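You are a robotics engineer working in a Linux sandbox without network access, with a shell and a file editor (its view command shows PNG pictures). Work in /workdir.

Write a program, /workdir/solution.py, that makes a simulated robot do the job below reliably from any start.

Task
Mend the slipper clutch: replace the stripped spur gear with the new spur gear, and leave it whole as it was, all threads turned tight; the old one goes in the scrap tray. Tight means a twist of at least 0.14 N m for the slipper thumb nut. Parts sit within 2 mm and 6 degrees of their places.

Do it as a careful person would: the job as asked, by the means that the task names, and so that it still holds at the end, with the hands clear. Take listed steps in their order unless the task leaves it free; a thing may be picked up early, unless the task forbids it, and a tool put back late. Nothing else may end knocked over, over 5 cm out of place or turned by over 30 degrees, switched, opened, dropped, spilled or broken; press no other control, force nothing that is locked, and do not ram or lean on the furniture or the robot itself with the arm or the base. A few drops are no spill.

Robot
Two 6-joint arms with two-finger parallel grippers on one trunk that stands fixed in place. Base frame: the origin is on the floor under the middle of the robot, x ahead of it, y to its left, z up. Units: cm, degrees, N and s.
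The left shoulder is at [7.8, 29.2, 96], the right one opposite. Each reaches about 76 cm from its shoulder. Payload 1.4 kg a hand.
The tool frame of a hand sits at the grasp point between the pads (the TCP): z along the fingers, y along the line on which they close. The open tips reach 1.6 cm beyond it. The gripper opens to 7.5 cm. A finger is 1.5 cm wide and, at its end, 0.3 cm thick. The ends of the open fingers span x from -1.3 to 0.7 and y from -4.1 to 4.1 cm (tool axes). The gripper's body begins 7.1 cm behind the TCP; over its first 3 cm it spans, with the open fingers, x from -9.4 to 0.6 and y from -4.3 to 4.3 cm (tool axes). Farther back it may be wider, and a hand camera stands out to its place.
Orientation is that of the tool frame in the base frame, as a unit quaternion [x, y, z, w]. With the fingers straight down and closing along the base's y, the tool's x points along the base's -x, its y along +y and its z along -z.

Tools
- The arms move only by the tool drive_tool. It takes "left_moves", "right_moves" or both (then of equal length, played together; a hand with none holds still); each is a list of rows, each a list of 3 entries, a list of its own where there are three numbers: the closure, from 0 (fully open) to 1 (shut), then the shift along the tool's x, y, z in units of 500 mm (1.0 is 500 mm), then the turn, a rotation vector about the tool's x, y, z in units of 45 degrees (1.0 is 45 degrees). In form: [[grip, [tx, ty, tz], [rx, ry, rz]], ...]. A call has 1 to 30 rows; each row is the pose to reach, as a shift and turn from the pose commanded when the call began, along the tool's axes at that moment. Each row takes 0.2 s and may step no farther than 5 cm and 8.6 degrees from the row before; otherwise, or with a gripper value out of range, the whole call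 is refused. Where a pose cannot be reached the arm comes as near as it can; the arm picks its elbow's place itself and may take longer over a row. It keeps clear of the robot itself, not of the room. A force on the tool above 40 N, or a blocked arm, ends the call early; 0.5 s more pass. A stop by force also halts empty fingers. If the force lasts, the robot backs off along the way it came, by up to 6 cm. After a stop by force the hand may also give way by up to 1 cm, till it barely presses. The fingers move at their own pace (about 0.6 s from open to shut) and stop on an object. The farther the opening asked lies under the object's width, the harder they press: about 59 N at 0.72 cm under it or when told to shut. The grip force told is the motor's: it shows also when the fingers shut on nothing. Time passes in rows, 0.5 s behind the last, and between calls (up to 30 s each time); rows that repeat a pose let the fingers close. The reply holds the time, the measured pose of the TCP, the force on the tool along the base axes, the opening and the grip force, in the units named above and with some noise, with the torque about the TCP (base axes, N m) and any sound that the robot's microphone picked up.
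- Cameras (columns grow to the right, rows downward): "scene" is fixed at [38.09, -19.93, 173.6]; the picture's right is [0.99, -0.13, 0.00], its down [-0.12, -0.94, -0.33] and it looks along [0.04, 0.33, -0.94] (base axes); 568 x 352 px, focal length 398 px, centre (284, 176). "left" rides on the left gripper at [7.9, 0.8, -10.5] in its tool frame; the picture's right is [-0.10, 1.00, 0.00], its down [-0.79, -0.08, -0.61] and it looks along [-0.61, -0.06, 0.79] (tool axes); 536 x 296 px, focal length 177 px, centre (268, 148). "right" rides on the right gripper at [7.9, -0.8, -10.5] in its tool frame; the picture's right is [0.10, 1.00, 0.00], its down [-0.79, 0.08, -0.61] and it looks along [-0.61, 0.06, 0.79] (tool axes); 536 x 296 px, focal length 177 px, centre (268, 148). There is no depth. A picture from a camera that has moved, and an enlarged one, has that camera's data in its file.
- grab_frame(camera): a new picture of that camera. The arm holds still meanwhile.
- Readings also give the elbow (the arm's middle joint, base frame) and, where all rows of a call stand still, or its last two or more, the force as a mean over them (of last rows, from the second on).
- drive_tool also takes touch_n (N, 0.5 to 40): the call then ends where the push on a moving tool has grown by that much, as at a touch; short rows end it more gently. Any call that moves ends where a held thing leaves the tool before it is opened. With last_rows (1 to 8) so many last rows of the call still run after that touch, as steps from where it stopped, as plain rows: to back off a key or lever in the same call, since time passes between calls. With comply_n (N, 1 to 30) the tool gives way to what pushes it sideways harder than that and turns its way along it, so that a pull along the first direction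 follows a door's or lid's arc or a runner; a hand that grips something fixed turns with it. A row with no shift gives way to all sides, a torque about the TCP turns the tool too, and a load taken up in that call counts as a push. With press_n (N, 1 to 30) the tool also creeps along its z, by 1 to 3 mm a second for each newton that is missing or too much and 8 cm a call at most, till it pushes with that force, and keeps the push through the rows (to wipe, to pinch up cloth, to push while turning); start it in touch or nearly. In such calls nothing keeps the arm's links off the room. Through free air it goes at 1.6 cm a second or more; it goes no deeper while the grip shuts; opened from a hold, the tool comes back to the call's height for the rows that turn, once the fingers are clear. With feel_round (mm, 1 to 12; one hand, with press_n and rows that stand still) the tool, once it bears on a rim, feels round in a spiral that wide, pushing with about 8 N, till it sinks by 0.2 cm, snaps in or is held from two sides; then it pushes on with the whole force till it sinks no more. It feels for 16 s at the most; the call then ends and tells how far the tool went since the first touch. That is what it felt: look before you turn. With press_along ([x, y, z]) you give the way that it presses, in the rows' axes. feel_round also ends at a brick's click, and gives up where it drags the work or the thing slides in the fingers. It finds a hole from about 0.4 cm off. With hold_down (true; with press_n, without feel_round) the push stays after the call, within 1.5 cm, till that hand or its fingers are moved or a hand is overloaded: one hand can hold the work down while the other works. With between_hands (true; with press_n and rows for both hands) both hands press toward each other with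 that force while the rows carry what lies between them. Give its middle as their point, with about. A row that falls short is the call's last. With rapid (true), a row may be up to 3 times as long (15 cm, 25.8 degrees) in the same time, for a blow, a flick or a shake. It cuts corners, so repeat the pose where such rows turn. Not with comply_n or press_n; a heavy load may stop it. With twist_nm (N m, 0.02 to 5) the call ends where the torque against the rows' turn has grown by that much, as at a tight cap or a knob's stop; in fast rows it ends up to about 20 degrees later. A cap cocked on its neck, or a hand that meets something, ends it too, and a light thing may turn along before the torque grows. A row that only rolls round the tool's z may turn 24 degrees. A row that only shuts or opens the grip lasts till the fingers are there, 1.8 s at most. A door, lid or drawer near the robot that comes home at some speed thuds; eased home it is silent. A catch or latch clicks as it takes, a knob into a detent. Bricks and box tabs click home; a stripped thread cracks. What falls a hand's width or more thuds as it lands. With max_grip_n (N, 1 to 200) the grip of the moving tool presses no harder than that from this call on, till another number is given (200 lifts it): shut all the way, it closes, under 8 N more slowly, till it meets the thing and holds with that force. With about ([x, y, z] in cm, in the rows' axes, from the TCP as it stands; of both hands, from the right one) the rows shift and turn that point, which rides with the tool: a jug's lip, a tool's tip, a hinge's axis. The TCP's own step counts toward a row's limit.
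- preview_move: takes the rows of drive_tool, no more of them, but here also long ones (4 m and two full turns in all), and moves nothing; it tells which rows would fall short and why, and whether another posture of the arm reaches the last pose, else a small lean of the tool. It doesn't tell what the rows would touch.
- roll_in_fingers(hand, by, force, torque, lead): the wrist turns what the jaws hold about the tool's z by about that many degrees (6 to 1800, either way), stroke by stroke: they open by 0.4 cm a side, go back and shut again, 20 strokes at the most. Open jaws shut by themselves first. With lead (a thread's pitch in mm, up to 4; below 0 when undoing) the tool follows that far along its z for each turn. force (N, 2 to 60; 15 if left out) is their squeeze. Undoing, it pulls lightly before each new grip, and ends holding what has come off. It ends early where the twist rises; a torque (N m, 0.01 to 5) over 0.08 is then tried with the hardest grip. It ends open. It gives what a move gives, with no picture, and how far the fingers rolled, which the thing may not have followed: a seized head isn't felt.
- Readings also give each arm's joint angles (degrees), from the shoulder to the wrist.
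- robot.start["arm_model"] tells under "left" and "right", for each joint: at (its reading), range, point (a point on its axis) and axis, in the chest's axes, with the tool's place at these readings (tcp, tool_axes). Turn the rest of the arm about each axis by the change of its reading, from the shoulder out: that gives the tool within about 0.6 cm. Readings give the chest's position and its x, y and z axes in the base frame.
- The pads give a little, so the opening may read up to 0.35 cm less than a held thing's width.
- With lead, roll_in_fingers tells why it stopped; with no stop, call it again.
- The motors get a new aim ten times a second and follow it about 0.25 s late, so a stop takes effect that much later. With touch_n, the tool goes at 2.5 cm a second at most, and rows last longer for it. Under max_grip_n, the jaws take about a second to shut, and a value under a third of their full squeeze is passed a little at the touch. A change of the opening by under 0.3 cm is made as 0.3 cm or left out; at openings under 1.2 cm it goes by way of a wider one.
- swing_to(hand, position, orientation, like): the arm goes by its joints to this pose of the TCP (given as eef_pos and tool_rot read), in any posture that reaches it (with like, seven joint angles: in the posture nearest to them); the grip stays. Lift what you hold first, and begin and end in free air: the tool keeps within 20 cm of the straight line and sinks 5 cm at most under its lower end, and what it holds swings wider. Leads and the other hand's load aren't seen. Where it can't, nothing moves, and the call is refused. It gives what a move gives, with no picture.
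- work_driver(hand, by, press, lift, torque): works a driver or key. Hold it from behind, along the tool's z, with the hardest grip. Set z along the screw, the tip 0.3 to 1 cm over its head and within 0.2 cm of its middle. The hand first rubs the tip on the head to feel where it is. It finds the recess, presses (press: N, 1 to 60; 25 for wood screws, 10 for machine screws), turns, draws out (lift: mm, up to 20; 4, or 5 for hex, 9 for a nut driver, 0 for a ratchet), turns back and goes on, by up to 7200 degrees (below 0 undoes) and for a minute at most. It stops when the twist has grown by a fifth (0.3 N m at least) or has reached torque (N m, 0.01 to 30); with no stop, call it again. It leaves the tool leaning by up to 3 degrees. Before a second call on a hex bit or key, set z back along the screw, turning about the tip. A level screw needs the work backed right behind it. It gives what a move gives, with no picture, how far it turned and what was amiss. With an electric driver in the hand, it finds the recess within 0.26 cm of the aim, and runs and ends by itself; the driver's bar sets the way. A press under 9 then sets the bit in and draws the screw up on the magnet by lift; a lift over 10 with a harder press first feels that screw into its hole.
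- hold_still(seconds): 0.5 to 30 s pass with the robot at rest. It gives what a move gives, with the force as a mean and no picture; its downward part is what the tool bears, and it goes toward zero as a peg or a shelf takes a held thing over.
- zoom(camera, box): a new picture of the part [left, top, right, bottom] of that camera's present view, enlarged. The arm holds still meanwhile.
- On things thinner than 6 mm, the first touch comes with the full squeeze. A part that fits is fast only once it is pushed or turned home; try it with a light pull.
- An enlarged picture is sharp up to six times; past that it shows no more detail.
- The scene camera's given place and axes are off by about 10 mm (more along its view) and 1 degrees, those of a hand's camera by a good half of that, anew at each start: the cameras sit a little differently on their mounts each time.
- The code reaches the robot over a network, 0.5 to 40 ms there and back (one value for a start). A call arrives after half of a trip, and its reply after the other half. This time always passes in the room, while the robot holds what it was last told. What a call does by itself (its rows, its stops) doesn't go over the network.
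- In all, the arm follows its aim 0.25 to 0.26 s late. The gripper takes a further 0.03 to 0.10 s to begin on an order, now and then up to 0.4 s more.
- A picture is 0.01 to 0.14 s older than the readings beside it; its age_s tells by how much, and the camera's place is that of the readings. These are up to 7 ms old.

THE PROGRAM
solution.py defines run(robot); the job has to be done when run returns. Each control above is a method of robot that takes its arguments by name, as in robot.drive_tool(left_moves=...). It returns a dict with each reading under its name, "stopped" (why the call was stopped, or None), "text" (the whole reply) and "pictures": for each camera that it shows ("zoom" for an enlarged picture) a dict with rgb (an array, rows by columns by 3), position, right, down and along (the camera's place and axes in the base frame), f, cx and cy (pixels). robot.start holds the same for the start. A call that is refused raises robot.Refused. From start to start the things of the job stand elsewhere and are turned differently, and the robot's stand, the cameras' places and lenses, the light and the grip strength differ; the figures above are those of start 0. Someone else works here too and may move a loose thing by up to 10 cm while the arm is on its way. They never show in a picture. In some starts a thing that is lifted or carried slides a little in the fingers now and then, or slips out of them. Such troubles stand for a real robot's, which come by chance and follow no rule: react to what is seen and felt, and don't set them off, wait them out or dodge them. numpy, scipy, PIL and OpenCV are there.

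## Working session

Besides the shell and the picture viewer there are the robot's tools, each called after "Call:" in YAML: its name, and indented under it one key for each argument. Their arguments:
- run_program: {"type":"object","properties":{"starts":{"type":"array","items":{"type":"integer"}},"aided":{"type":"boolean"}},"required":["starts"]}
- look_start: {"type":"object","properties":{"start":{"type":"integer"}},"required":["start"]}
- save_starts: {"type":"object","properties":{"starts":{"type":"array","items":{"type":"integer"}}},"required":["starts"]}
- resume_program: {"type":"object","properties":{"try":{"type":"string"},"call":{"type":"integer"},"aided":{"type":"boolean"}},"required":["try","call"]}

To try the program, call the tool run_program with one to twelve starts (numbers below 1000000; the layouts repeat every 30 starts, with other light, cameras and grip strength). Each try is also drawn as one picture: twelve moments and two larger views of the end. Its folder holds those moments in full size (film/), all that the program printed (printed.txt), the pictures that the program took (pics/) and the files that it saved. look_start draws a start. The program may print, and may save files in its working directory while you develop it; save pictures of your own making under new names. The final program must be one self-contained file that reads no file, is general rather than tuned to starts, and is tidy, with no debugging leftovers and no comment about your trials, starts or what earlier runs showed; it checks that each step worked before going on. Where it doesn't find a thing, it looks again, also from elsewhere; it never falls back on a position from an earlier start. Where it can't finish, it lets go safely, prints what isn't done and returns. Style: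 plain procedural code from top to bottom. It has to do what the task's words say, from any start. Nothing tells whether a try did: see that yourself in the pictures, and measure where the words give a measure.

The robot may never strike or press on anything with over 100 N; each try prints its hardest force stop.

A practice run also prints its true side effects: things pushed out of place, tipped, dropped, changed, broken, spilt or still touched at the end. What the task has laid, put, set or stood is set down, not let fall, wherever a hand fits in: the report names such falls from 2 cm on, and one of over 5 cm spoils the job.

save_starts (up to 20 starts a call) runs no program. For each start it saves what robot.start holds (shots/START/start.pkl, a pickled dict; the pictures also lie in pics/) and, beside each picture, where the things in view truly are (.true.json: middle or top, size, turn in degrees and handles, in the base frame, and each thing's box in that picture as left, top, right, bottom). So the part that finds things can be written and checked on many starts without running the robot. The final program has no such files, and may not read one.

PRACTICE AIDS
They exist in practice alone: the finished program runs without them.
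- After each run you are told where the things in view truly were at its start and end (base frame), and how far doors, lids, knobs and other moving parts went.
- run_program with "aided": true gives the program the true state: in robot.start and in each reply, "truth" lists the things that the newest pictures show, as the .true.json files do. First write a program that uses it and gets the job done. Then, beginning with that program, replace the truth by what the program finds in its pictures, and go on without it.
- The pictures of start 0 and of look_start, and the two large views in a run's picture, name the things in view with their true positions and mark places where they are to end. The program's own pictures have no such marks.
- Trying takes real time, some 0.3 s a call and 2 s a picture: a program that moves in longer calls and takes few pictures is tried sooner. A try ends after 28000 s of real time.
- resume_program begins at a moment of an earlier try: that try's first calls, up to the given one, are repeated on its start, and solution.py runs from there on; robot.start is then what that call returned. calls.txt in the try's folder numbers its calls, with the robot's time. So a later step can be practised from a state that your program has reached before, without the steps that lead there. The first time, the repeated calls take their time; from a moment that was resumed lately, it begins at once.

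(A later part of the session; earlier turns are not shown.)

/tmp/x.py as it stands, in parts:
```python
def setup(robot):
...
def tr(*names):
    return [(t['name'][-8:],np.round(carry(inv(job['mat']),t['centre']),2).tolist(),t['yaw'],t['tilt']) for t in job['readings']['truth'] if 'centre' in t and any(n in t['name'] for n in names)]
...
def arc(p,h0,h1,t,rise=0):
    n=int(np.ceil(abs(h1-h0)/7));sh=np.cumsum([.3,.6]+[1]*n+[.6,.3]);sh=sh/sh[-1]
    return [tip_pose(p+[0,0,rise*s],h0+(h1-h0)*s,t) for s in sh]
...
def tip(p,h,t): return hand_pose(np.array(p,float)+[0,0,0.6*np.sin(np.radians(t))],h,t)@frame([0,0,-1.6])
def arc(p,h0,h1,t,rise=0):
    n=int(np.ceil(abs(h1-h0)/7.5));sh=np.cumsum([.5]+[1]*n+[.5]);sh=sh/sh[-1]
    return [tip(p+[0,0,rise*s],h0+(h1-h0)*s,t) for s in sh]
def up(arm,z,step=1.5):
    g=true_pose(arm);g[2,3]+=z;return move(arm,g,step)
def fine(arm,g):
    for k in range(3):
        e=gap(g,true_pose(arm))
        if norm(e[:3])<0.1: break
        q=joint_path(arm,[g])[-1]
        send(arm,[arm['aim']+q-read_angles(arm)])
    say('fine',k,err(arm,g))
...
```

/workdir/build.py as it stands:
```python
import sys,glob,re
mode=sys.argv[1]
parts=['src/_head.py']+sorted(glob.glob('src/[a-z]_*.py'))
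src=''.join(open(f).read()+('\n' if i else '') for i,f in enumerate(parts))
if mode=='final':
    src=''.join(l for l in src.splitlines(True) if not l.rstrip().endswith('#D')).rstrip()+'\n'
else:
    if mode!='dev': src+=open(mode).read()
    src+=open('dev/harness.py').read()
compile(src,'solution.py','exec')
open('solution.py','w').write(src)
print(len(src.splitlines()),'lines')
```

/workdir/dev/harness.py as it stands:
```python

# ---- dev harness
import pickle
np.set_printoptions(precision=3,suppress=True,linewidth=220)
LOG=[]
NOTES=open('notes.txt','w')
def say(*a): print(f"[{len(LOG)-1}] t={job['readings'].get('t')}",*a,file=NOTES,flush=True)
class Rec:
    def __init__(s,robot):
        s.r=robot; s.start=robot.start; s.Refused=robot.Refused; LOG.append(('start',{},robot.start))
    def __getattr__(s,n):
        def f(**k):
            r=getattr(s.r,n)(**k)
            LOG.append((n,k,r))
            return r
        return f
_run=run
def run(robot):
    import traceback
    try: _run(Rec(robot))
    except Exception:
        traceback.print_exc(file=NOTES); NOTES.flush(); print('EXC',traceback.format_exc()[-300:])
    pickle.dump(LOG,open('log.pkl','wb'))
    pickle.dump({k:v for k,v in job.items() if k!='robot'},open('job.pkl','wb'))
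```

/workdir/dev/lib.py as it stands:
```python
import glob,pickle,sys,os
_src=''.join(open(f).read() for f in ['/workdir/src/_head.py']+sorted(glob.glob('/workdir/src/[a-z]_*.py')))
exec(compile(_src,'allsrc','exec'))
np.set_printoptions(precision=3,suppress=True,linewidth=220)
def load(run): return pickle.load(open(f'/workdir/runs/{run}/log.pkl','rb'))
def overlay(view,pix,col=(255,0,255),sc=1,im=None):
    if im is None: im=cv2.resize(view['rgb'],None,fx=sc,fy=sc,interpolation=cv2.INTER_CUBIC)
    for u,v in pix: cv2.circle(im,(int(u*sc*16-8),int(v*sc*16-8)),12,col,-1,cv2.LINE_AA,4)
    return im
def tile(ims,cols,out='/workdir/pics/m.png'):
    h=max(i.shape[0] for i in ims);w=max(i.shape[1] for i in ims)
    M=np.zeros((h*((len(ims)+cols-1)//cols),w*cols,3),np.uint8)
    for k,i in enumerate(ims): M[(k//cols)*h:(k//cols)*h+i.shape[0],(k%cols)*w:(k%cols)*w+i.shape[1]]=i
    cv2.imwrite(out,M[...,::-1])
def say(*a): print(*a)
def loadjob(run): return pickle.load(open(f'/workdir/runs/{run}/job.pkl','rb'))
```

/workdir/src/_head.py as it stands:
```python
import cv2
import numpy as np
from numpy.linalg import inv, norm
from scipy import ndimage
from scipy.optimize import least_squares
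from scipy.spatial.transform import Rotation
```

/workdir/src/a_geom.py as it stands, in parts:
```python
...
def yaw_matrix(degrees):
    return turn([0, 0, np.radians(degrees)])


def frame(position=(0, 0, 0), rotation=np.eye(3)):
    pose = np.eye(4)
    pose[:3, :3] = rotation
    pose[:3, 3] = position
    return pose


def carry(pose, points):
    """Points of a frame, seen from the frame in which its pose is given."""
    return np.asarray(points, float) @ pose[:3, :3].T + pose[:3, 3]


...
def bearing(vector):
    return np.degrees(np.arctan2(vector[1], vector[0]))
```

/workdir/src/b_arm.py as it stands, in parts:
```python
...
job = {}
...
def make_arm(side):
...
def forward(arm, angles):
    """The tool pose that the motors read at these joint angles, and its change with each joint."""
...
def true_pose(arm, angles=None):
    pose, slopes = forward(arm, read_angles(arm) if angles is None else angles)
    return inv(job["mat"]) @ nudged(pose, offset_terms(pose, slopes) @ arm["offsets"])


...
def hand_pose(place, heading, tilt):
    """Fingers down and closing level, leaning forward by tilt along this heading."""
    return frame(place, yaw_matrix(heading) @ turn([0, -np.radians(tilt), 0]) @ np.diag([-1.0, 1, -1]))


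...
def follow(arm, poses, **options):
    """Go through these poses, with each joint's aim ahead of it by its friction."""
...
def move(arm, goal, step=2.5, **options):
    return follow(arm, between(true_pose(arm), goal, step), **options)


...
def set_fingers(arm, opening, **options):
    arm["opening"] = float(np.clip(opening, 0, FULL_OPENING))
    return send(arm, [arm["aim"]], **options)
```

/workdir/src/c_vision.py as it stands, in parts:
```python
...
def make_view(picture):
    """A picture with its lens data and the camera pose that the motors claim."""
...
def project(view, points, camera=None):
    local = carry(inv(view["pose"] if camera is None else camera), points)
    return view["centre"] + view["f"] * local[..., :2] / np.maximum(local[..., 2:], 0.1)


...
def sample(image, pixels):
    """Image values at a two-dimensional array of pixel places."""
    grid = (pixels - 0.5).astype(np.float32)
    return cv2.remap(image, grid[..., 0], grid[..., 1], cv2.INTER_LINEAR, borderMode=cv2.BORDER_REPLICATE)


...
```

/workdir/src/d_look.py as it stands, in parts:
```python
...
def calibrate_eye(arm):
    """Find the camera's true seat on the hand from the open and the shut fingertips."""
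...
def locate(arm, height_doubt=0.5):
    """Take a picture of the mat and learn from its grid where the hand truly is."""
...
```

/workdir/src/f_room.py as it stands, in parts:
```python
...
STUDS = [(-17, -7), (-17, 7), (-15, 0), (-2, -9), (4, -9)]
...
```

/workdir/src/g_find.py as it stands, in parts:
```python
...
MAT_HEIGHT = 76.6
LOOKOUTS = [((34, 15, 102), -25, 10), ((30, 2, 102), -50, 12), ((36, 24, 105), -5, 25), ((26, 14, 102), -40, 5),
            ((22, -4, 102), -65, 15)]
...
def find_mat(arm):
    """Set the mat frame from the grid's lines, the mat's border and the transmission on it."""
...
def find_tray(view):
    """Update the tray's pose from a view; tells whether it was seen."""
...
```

View /workdir/pics/m.png

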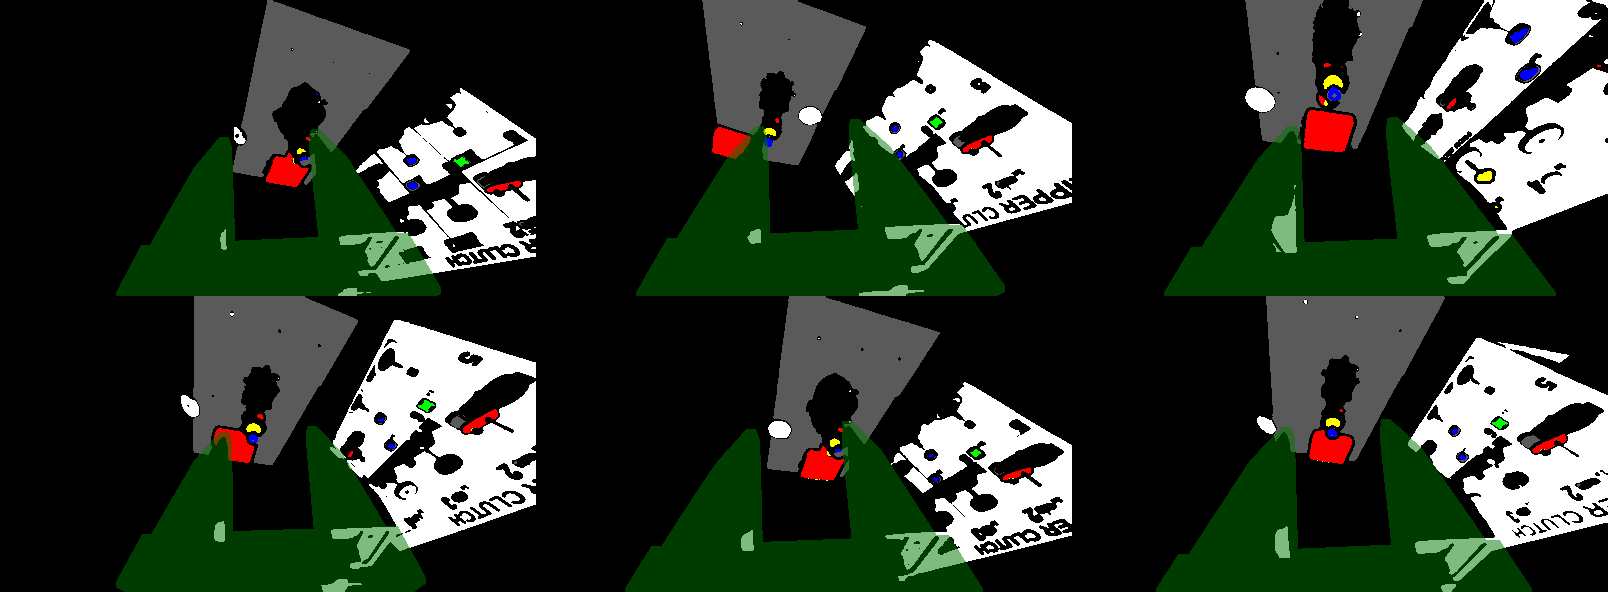

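```bash
cd /workdir && cat >> dev/lib.py <<'E'
class Replay:
    Refused=RuntimeError
    def __init__(s,L): s.L=L;s.i=0;s.start=L[0][2];LOG[:]=[L[0]]
    def __getattr__(s,n):
        def f(**k):
            s.i+=1;assert s.L[s.i][0]==n,(s.i,n,s.L[s.i][0]);LOG.append(s.L[s.i]);return s.L[s.i][2]
        return f
LOG=[]
def truths(s):
    import json
    T={}
    for f in glob.glob(f'/workdir/shots/{s%30}/pics/*.true.json')+glob.glob(f'/workdir/shots/{s%30}/*.true.json'):
        j=json.load(open(f));j=j['things'] if isinstance(j,dict) and 'things' in j else j
        for t in j:
            if 'centre' in t: T[t['name']]=t
    return T
E
cat > /tmp/v.py <<'E'
exec(open('/workdir/dev/lib.py').read())
import time
for s in (8,18,13,23,35,40):
    robot=Replay(load(f'017_start{s}'));job.clear()
    job.update(robot=robot,readings=dict(robot.start),lying={},mat=frame([0,0,MAT_HEIGHT]))
    L=job['left']=make_arm('left');R=job['right']=make_arm('right')
    move(R,inv(job['mat'])@hand_pose([25,-30,101],0,0))
    place,h,t=LOOKOUTS[0]
    move(L,inv(job['mat'])@hand_pose(place,h,t))
    calibrate_eye(L);t0=time.time()
    find_mat(L);print(time.time()-t0)
    v=make_view(LOG[-1][2]['pictures']['left']);tool=true_pose(L);v.update(pose=tool@L['eye'],tool=tool,opening=7.5)
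    t0=time.time();find_tray(v);print(time.time()-t0)
    T={t['name']:t for t in robot.start['truth'] if 'centre' in t} if 'truth' in robot.start else truths(s)
    c=T['repair board']['centre'];M=frame([c[0],c[1],76.6],yaw_matrix(-45))
    print('   ',s,c,[(n,carry(inv(M),t['centre']),t['yaw'],t.get('size')) for n,t in T.items() if 'tray' in n])
E
python3 /tmp/v.py
```

```text
eye left [ 1.041  0.026 -0.375  0.001  0.001  0.002] 0.9857142857142858
mat [52.873 12.488 76.6  ] -46.29861944707218 0.48567708333333326
0.9511725902557373
tray [14.8  4. ] 0.0 0.375
0.2575721740722656
    8 [51.4, 12.5, 76.2] []
eye left [ 0.08  -0.229 -0.137  0.004 -0.006 -0.006] 0.9785714285714285
mat [45.586 -2.509 76.6  ] -47.38497283722904 0.6236979166666666
0.9200992584228516
tray [15.6 -8.4] -10.0 0.32142857142857145
0.2391965389251709
    18 [44.3, -1.6, 76.2] [('scrap tray', array([14.991, -8.202,  1.2  ]), 125.0, [11.0, 11.0, 2.4])]
eye left [-0.324 -0.2    0.419  0.003 -0.008  0.001] 0.9785714285714285
mat [40.295 12.723 76.6  ] -43.106683571361636 0.5716145833333334
0.8791282176971436
tray [14.4  3.2] 0.0 0.5714285714285714
0.2675468921661377
    13 [37.3, 12.5, 76.2] [('scrap tray', array([14.991,  2.97 ,  1.2  ]), -45.0, [11.0, 11.0, 2.4])]
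eye left [ 1.164  0.161 -0.666  0.009  0.001 -0.009] 0.9928571428571429
mat [45.169  5.265 76.6  ] -47.60081055324322 0.6458333333333334
0.909966230392456
tray [13.6 -1.6] 10.0 0.33035714285714285
0.20378470420837402
    23 [44.3, 5.4, 76.2] [('scrap tray', array([13.435, -1.273,  1.2  ]), -42.0, [11.0, 11.0, 2.4])]
eye left [ 0.255  0.387  0.18   0.003  0.    -0.002] 0.9785714285714285
mat [50.723 10.218 76.6  ] -43.41896828637041 0.5182291666666666
0.8894615173339844
tray [15.2  3.2] -10.0 0.3928571428571429
0.24205541610717773
    35 [51.4, 12.5, 76.2] []
eye left [-0.038  0.192  0.655 -0.005 -0.01  -0.006] 0.9785714285714285
mat [47.176  6.23  76.6  ] -44.098672388498954 0.5963541666666667
0.9266088008880615
tray [14.4  3.2] 5.0 0.5178571428571429
0.26392579078674316
    40 [44.3, 5.4, 76.2] [('scrap tray', array([14.991,  3.111,  1.2  ]), -45.0, [11.0, 11.0, 2.4])]
```

```bash
cd /workdir && cat > dev/x6.py <<'E'
def run(robot):
    L,R,az,d,T=setup(robot)
    S=np.array([0,1,0.]);t=15;Z=np.array([0,0,1.])
    g=tip(S+12.5*Z,az+50,t);move(L,g);locate(L)
    set_fingers(L,3.0)
    p=S+9.8*Z
    def steps(h0,h1,n,tag):
        for h in np.linspace(h0,h1,n+1)[1:]:
            r=follow(L,[tip(p,h,t)])
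            say(tag,round(h-az,1),'hd %.1f'%(bearing(true_pose(L)[:,1])-90-az),'nut',tr('nut')[0][1:3],'trans',tr('trans')[0][2],'Tz',r['left_torque'][2],r['left_gripper_width'],r['left_gripper_force'],[(k,r[k]) for k in r if not k.startswith(('left_','right_','chest','truth','pictures','text','stopped','t','right joints','left joints'))])
    g=tip(p,az-40,t);move(L,tip(S+12.5*Z,az-40,t));move(L,g,1);fine(L,g);locate(L);fine(L,g)
    steps(az-40,az-50,2,'free');steps(az-50,az-40,2,'free')
    set_fingers(L,0,max_grip_n=20)
    steps(az-40,az+50,12,'undo')
    for f in (8,14,20,30,45,200):
        set_fingers(L,3.0);follow(L,arc(p,bearing(true_pose(L)[:,1])-90,az+50,t));set_fingers(L,0,max_grip_n=f)
        steps(az+50,az-(70 if f==8 else 0),12 if f==8 else 7,'do%d'%f)
    set_fingers(L,3.0);up(L,4)
E
cat dev/xsetup.py dev/x6.py > /tmp/x.py; python3 build.py /tmp/x.py
```

```text
1011 lines
```

Call:
run_program:
  starts: [3]
  aided: true

```text
start 3: the program ran to its end; ended at 105 s after 104 calls; force stops 0; side effects: none; picture: runs/018_start3/film.png
truly, at the start (base frame, cm): new spur gear middle [31.5, 10.0, 77.0], turned -51.0 degrees; outer slipper plate middle [41.5, 16.8, 84.5], turned -45.0 degrees; slipper thumb nut middle [41.5, 16.8, 86.9], turned -45.0 degrees; stripped spur gear middle [41.5, 16.8, 83.5], turned -45.0 degrees; scrap tray top [53.5, 7.6, 77.0], turned -45.0 degrees; transmission middle [39.8, 18.5, 81.9], turned -45.0 degrees; repair board middle [40.8, 16.1, 76.2], turned -45.0 degrees; slipper leaflet middle [62.9, 37.4, 88.3], turned -52.0 degrees; scrap tray middle [53.5, 7.6, 77.8], turned -45.0 degrees
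truly, at the end (base frame, cm): inner slipper plate middle [41.5, 16.7, 82.7], turned -48.0 degrees; new spur gear middle [31.5, 10.0, 77.0], turned -51.0 degrees; outer slipper plate middle [41.5, 16.7, 84.5], turned -50.0 degrees; slipper spring middle [41.5, 16.7, 85.8], turned -53.0 degrees; slipper thumb nut middle [41.5, 16.7, 87.0], turned -120.0 degrees; stripped spur gear middle [41.5, 16.7, 83.5], turned -49.0 degrees; scrap tray top [53.5, 7.6, 77.0], turned -45.0 degrees; transmission middle [39.8, 18.5, 82.0], turned -46.0 degrees; repair board middle [40.8, 16.0, 76.2], turned -45.0 degrees; scrap tray middle [53.5, 7.6, 77.8], turned -45.0 degrees; slipper leaflet middle [62.9, 37.4, 88.3], turned -52.0 degrees
```

```bash
cd /workdir && grep -v 'locate\|eye' runs/018_start3/notes.txt | cut -d' ' -f3-
```

```text
fine 2 [-0.059 -0.249  0.57   0.04  -0.278 -0.057]
fine 2 [ 0.026  0.289  0.398  0.361 -0.565  0.135]
free -45.0 hd -44.7 nut ([0.07, 0.92, 10.3], -45.0) trans -45.0 Tz 0.01 2.96 0.1 []
free -50.0 hd -49.9 nut ([0.07, 0.92, 10.3], -45.0) trans -45.0 Tz 0.05 2.96 0.0 []
free -45.0 hd -44.9 nut ([0.07, 0.92, 10.3], -45.0) trans -45.0 Tz -0.11 2.96 0.1 []
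free -40.0 hd -39.9 nut ([0.07, 0.92, 10.3], -45.0) trans -45.0 Tz -0.07 2.96 0.1 []
undo -32.5 hd -32.7 nut ([0.07, 0.92, 10.3], -37.0) trans -45.0 Tz -0.15 2.0 16.3 []
undo -25.0 hd -25.3 nut ([0.07, 0.92, 10.3], -30.0) trans -45.0 Tz -0.16 2.0 16.0 []
undo -17.5 hd -17.8 nut ([0.07, 0.92, 10.3], -23.0) trans -45.0 Tz -0.11 2.0 16.5 []
undo -10.0 hd -10.4 nut ([0.07, 0.92, 10.3], -16.0) trans -45.0 Tz -0.12 2.0 16.3 []
undo -2.5 hd -2.4 nut ([-0.0, 0.99, 10.3], -8.0) trans -45.0 Tz -0.01 2.0 16.2 []
undo 5.0 hd 4.7 nut ([-0.0, 0.99, 10.3], -1.0) trans -45.0 Tz -0.09 2.0 16.2 []
undo 12.5 hd 12.2 nut ([0.07, 0.92, 10.4], 7.0) trans -45.0 Tz -0.05 2.0 16.5 []
undo 20.0 hd 19.9 nut ([0.07, 0.92, 10.4], 14.0) trans -45.0 Tz -0.04 2.0 16.7 []
undo 27.5 hd 27.4 nut ([-0.0, 0.99, 10.4], 22.0) trans -45.0 Tz -0.07 2.0 16.4 []
undo 35.0 hd 34.7 nut ([-0.0, 0.99, 10.4], 29.0) trans -45.0 Tz -0.06 2.0 16.2 []
undo 42.5 hd 42.3 nut ([-0.0, 0.99, 10.4], 36.0) trans -45.0 Tz -0.06 2.0 15.7 []
undo 50.0 hd 50.0 nut ([-0.0, 0.99, 10.4], 44.0) trans -45.0 Tz -0.06 2.0 16.4 []
do8 40.0 hd 40.3 nut ([-0.0, 0.99, 10.4], 34.0) trans -45.0 Tz 0.08 2.06 7.1 []
do8 30.0 hd 30.3 nut ([-0.0, 0.99, 10.4], 24.0) trans -45.0 Tz 0.07 2.06 6.6 []
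do8 20.0 hd 20.5 nut ([-0.0, 0.99, 10.3], 15.0) trans -45.0 Tz 0.07 2.06 7.1 []
do8 10.0 hd 10.2 nut ([0.07, 0.92, 10.3], 4.0) trans -45.0 Tz 0.09 2.06 6.5 []
do8 -0.0 hd 0.2 nut ([0.07, 0.92, 10.3], -6.0) trans -45.0 Tz 0.11 2.06 7.0 []
do8 -10.0 hd -9.6 nut ([0.07, 0.92, 10.3], -15.0) trans -45.0 Tz 0.13 2.06 6.9 []
do8 -20.0 hd -19.7 nut ([0.07, 0.92, 10.3], -25.0) trans -45.0 Tz 0.11 2.06 7.1 []
do8 -30.0 hd -29.6 nut ([0.07, 0.92, 10.3], -34.0) trans -45.0 Tz 0.1 2.06 7.4 []
do8 -40.0 hd -39.3 nut ([0.07, 0.92, 10.3], -38.0) trans -45.0 Tz 0.04 2.06 7.0 []
do8 -50.0 hd -50.0 nut ([0.07, 0.92, 10.3], -38.0) trans -45.0 Tz 0.07 2.02 4.4 []
do8 -60.0 hd -59.5 nut ([0.07, 0.92, 10.3], -40.0) trans -45.0 Tz 0.08 2.0 5.8 []
do8 -70.0 hd -69.4 nut ([0.07, 0.92, 10.3], -46.0) trans -45.0 Tz 0.11 2.04 7.2 []
do14 42.9 hd 43.6 nut ([-0.0, 0.99, 10.3], -50.0) trans -45.0 Tz 0.15 1.96 13.8 []
do14 35.7 hd 37.0 nut ([-0.0, 0.99, 10.3], -55.0) trans -45.0 Tz 0.15 1.96 13.3 []
do14 28.6 hd 30.0 nut ([-0.0, 0.99, 10.3], -61.0) trans -45.0 Tz 0.14 1.96 13.5 []
do14 21.4 hd 23.0 nut ([-0.0, 0.99, 10.3], -67.0) trans -45.0 Tz 0.28 1.96 13.8 []
do14 14.3 hd 15.8 nut ([-0.0, 0.99, 10.3], -67.0) trans -45.0 Tz 0.24 2.02 16.1 []
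do14 7.1 hd 8.2 nut ([-0.0, 0.99, 10.3], -68.0) trans -45.0 Tz 0.2 2.04 16.9 []
do14 0.0 hd 0.7 nut ([-0.0, 0.99, 10.3], -68.0) trans -45.0 Tz 0.07 2.0 16.2 []
do20 42.9 hd 43.8 nut ([-0.0, 0.99, 10.3], -68.0) trans -45.0 Tz 0.21 2.04 17.4 []
do20 35.7 hd 36.3 nut ([-0.0, 0.99, 10.3], -68.0) trans -45.0 Tz 0.11 2.04 16.8 []
do20 28.6 hd 28.6 nut ([-0.0, 0.99, 10.3], -68.0) trans -45.0 Tz 0.05 1.98 16.2 []
do20 21.4 hd 22.2 nut ([-0.0, 0.99, 10.3], -68.0) trans -45.0 Tz 0.19 1.96 16.5 []
do20 14.3 hd 15.7 nut ([-0.0, 0.99, 10.3], -70.0) trans -45.0 Tz 0.26 2.0 17.9 []
do20 7.1 hd 8.3 nut ([-0.0, 0.99, 10.3], -70.0) trans -45.0 Tz 0.22 2.04 19.6 []
do20 0.0 hd 1.1 nut ([-0.0, 0.99, 10.3], -71.0) trans -45.0 Tz 0.17 2.02 19.3 []
do30 42.9 hd 44.5 nut ([-0.0, 0.99, 10.3], -72.0) trans -45.0 Tz 0.24 2.0 27.5 []
do30 35.7 hd 37.1 nut ([-0.0, 0.99, 10.3], -72.0) trans -45.0 Tz 0.18 2.02 27.8 []
do30 28.6 hd 29.4 nut ([-0.0, 0.99, 10.3], -72.0) trans -45.0 Tz 0.09 1.98 27.1 []
do30 21.4 hd 22.2 nut ([-0.0, 0.99, 10.3], -72.0) trans -45.0 Tz 0.14 1.96 26.4 []
do30 14.3 hd 16.1 nut ([-0.0, 0.99, 10.3], -75.0) trans -45.0 Tz 0.32 1.96 26.4 []
do30 7.1 hd 9.1 nut ([-0.0, 0.99, 10.3], -80.0) trans -45.0 Tz 0.37 1.96 26.3 []
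do30 0.0 hd 2.0 nut ([-0.0, 0.99, 10.3], -81.0) trans -45.0 Tz 0.33 1.98 29.3 []
do45 42.9 hd 44.9 nut ([0.07, 0.92, 10.3], -83.0) trans -45.0 Tz 0.38 1.92 42.3 []
do45 35.7 hd 38.3 nut ([0.07, 0.92, 10.3], -88.0) trans -45.0 Tz 0.44 1.92 42.8 []
do45 28.6 hd 31.3 nut ([0.07, 0.92, 10.3], -94.0) trans -45.0 Tz 0.44 1.92 42.8 []
do45 21.4 hd 24.6 nut ([0.07, 0.92, 10.3], -100.0) trans -45.0 Tz 0.5 1.92 43.3 []
do45 14.3 hd 17.9 nut ([0.07, 0.92, 10.3], -106.0) trans -45.0 Tz 0.56 1.92 43.5 []
do45 7.1 hd 10.9 nut ([0.07, 0.92, 10.3], -111.0) trans -45.0 Tz 0.55 1.96 44.3 []
do45 0.0 hd 2.6 nut ([0.07, 0.92, 10.3], -111.0) trans -45.0 Tz 0.49 1.98 46.3 []
do200 42.9 hd 46.5 nut ([0.07, 1.06, 10.4], -113.0) trans -46.0 Tz 0.53 1.92 54.9 []
do200 35.7 hd 39.5 nut ([0.07, 1.06, 10.4], -118.0) trans -46.0 Tz 0.71 1.96 54.8 []
do200 28.6 hd 32.0 nut ([0.07, 1.06, 10.4], -119.0) trans -46.0 Tz 0.59 1.98 54.8 []
do200 21.4 hd 23.5 nut ([0.07, 1.06, 10.4], -119.0) trans -46.0 Tz 0.36 1.98 55.0 []
do200 14.3 hd 15.5 nut ([0.07, 0.92, 10.4], -119.0) trans -46.0 Tz 0.17 1.94 54.8 []
do200 7.1 hd 9.4 nut ([0.07, 0.92, 10.4], -119.0) trans -46.0 Tz 0.36 1.92 54.9 []
do200 0.0 hd 3.9 nut ([0.07, 0.92, 10.4], -120.0) trans -46.0 Tz 0.66 1.92 55.4 []
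```

```bash
cd /workdir && cat > /tmp/v.py <<'E'
exec(open('/workdir/dev/lib.py').read())
L=load('018_start3');print(L[-5][2]['text'][:700]);print([i for i,l in enumerate(L[1:]) if 'sound' in l[2]['text'].lower() or 'heard' in l[2]['text'].lower()])
for run in ('014_start3','018_start3','017_start8','017_start18','017_start13'):
    J=loadjob(run);job.update(J)
    out=[]
    for side,path,aims,got,stopped in J['moves']:
        if side!='left': continue
        path=np.array(path);d=np.degrees(path[-1]-path[max(0,len(path)-4)])
        lag=np.degrees(aims[-1]-got)
        pose,sl=forward(J['left'],got)
        out.append(np.r_[d,lag,sl[2,1],(pose[:3,3]-forward(J['left'],path[-1])[0][:3,3])])
    o=np.array(out)
    print(run,len(o))
    for j in range(6):
        s=''
        for sg in (-1,1):
            m=o[:,j]*sg>0.7
            if m.sum()>1: s+=f'  dir{sg:+d} n={m.sum():2d} lag {o[m,6+j].mean():+.2f} sd {o[m,6+j].std():.2f}'
        print('  J',j,s)
    if run=='014_start3':
        m=np.abs(o[:,1])>0.7
        print(np.round(o[m][-45:,[1,7,12,13,14,15]],2).T)
E
python3 /tmp/v.py
```

```text
t: 100.8
left_eef_pos: [40.76, 15.88, 88.11]
left_tool_rot: [0.013, 0.987, -0.019, 0.159]
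left_wrist_force: [1.7, -0.9, -0.3]
left_torque: [-0.15, -0.01, 0.17]
left_gripper_width: 1.94
left_gripper_force: 54.8
left_joint angles: [21.8, 18.6, 0.0, 105.4, 38.2, 94.5, 19.6]
left_elbow: [15.71, 26.12, 121.0]
right_eef_pos: [24.76, -30.24, 101.14]
right_tool_rot: [0.001, 1.0, -0.003, 0.003]
right_wrist_force: [0.7, 1.0, -1.0]
right_torque: [0.0, -0.04, -0.02]
right_gripper_width: 7.5
right_gripper_force: 0.1
right_joint angles: [-0.4, -8.7, 0.0, 105.4, 83.0, 90.3, -0.3]
right_elbow: [3.98, -29.99, 122.11]
left joints allow a turn about the tool's z of: [140.0, -100.0]
chest position: [0.01, 0.01,
[]
014_start3 79
  J 0   dir-1 n= 4 lag -0.42 sd 0.17  dir+1 n= 6 lag +0.22 sd 0.03
  J 1   dir-1 n=17 lag -1.06 sd 0.35  dir+1 n=57 lag +0.60 sd 0.29
  J 2   dir-1 n=57 lag -0.45 sd 0.68  dir+1 n=17 lag +1.15 sd 0.43
  J 3   dir-1 n=16 lag -1.45 sd 0.57  dir+1 n=57 lag +0.41 sd 0.56
  J 4   dir-1 n=26 lag -0.59 sd 0.14  dir+1 n=22 lag +0.55 sd 0.12
  J 5   dir-1 n=27 lag -0.41 sd 0.13  dir+1 n=24 lag +0.41 sd 0.15
[[  1.19   1.18   1.19   1.18   1.2    1.18   1.2    1.18   1.2    1.19   1.2    1.19  -0.78  -6.8    9.65   0.85  -3.73  -3.75  10.39   1.17  -0.85  -6.26   8.07   1.    -3.1   -3.96   7.57   1.36  -0.89   5.96  -2.12
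   -3.25   2.26   1.68  -0.88  18.4    2.26  -1.25   4.38 -10.    -1.16   5.4    2.25  -2.58   5.51]
 [  0.58   0.76   0.64   0.81   0.64   0.6    0.58   0.68   0.69   0.61   0.78   0.83  -0.78  -1.02   0.46   0.91  -0.42  -0.91   0.57   0.64  -1.43  -0.87   1.     0.86  -0.64  -0.75   0.36   0.41  -1.3    0.91  -0.68
   -1.1    0.42   0.73  -1.34   1.1   -0.53  -1.69  -0.79  -1.72  -1.16   0.4    0.78  -1.2    0.44]
 [-35.48 -36.14 -35.45 -36.13 -35.44 -36.11 -35.43 -36.11 -35.39 -36.15 -35.44 -36.11 -35.84 -21.95 -21.83 -21.57 -21.86 -21.72 -35.61 -35.67 -35.64 -26.44 -26.39 -26.26 -26.43 -26.43 -35.62 -35.7  -35.49 -33.81 -33.78
  -33.82 -35.43 -35.58 -35.51 -50.71 -50.3  -51.   -51.68 -35.74 -30.53 -30.48 -30.42 -30.51 -35.43]
 [ -0.18  -0.07  -0.21  -0.07  -0.19  -0.09  -0.21  -0.1   -0.26  -0.03  -0.21  -0.09  -0.11   0.12  -0.15  -0.17   0.02  -0.1   -0.09  -0.06  -0.1   -0.03   0.03  -0.1   -0.03  -0.05  -0.09  -0.01  -0.15  -0.05  -0.16
   -0.15  -0.21  -0.08  -0.12   0.04  -0.52   0.09   0.74  -0.01   0.    -0.04   0.05  -0.    -0.17]
 [  0.08  -0.     0.07   0.01   0.16   0.01   0.13   0.01   0.11   0.05   0.12   0.03   0.3   -0.1   -0.09   0.02  -0.05   0.04  -0.07  -0.14  -0.    -0.08  -0.19   0.05  -0.    -0.06  -0.01  -0.06   0.09  -0.01  -0.12
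   -0.09   0.01  -0.09   0.14  -0.13  -0.     0.21  -0.3    0.08  -0.14  -0.2    0.03   0.19   0.13]
 [ -0.38  -0.41  -0.45  -0.36  -0.37  -0.4   -0.41  -0.42  -0.43  -0.38  -0.41  -0.39  -0.25   0.14  -0.23   0.09   0.29   0.17  -0.14   0.2   -0.01   0.44   0.15   0.13   0.3    0.18  -0.17   0.08   0.03   0.09   0.15
    0.14  -0.15   0.16   0.     0.12  -0.95  -0.08   0.23   0.24   0.33   0.05   0.11  -0.06  -0.14]]
018_start3 74
  J 0   dir+1 n= 2 lag +0.33 sd 0.06
  J 1   dir-1 n=10 lag -1.21 sd 0.18  dir+1 n= 9 lag +0.77 sd 0.29
  J 2   dir-1 n=15 lag -0.58 sd 0.14  dir+1 n= 8 lag +0.71 sd 0.57
  J 3   dir-1 n=41 lag -0.74 sd 0.53  dir+1 n=20 lag +0.54 sd 0.40
  J 4   dir-1 n=50 lag -0.94 sd 0.27  dir+1 n=19 lag +0.47 sd 0.15
  J 5   dir-1 n=51 lag -1.67 sd 1.14  dir+1 n=20 lag +0.51 sd 0.22
017_start8 3
  J 0   dir+1 n= 3 lag +3.62 sd 4.44
  J 1   dir+1 n= 3 lag +1.34 sd 1.07
  J 2   dir-1 n= 2 lag -0.57 sd 0.05
  J 3   dir-1 n= 2 lag -3.21 sd 2.66
  J 4 
  J 5   dir-1 n= 2 lag -0.28 sd 0.09
017_start18 3
  J 0   dir+1 n= 2 lag +5.34 sd 4.84
  J 1   dir+1 n= 2 lag +2.05 sd 0.87
  J 2   dir-1 n= 2 lag -0.87 sd 0.35
  J 3   dir-1 n= 2 lag -3.06 sd 2.37
  J 4 
  J 5   dir-1 n= 2 lag -0.37 sd 0.11
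017_start13 2
  J 0 
  J 1   dir+1 n= 2 lag +0.74 sd 0.02
  J 2 
  J 3   dir-1 n= 2 lag -0.54 sd 0.17
  J 4 
  J 5 
```

```bash
cd /workdir && cat > /tmp/v.py <<'E'
exec(open('/workdir/dev/lib.py').read())
ims=[]
for s in (35,18):
    robot=Replay(load(f'017_start{s}'));job.clear()
    job.update(robot=robot,readings=dict(robot.start),lying={},mat=frame([0,0,MAT_HEIGHT]))
    L=job['left']=make_arm('left');R=job['right']=make_arm('right')
    move(R,inv(job['mat'])@hand_pose([25,-30,101],0,0))
    place,h,t=LOOKOUTS[0]
    move(L,inv(job['mat'])@hand_pose(place,h,t))
    calibrate_eye(L);find_mat(L)
    v=make_view(LOG[-2][2]['pictures']['zoom']);v['pose']=true_pose(L)@L['eye']
    # top-down rectification
    xs,ys=np.meshgrid(np.arange(-24,24,1/20),np.arange(15,-15,-1/20))
    im=sample(v['rgb'],project(v,np.dstack([xs,ys,0*xs+0.2])))
    for x,y in STUDS: cv2.circle(im,(int((x+24)*20),int((15-y)*20)),9,(255,0,0),1)
    for x in range(-20,21,5): cv2.putText(im,str(x),((x+24)*20-8,595),0,.5,(0,0,0),2)
    for y in range(-10,11,5): cv2.putText(im,str(y),(2,(15-y)*20+4),0,.5,(255,0,0),2)
    ims.append(im)
tile(ims,2)
E
python3 /tmp/v.py >/dev/null
```

```text
(no output)
```

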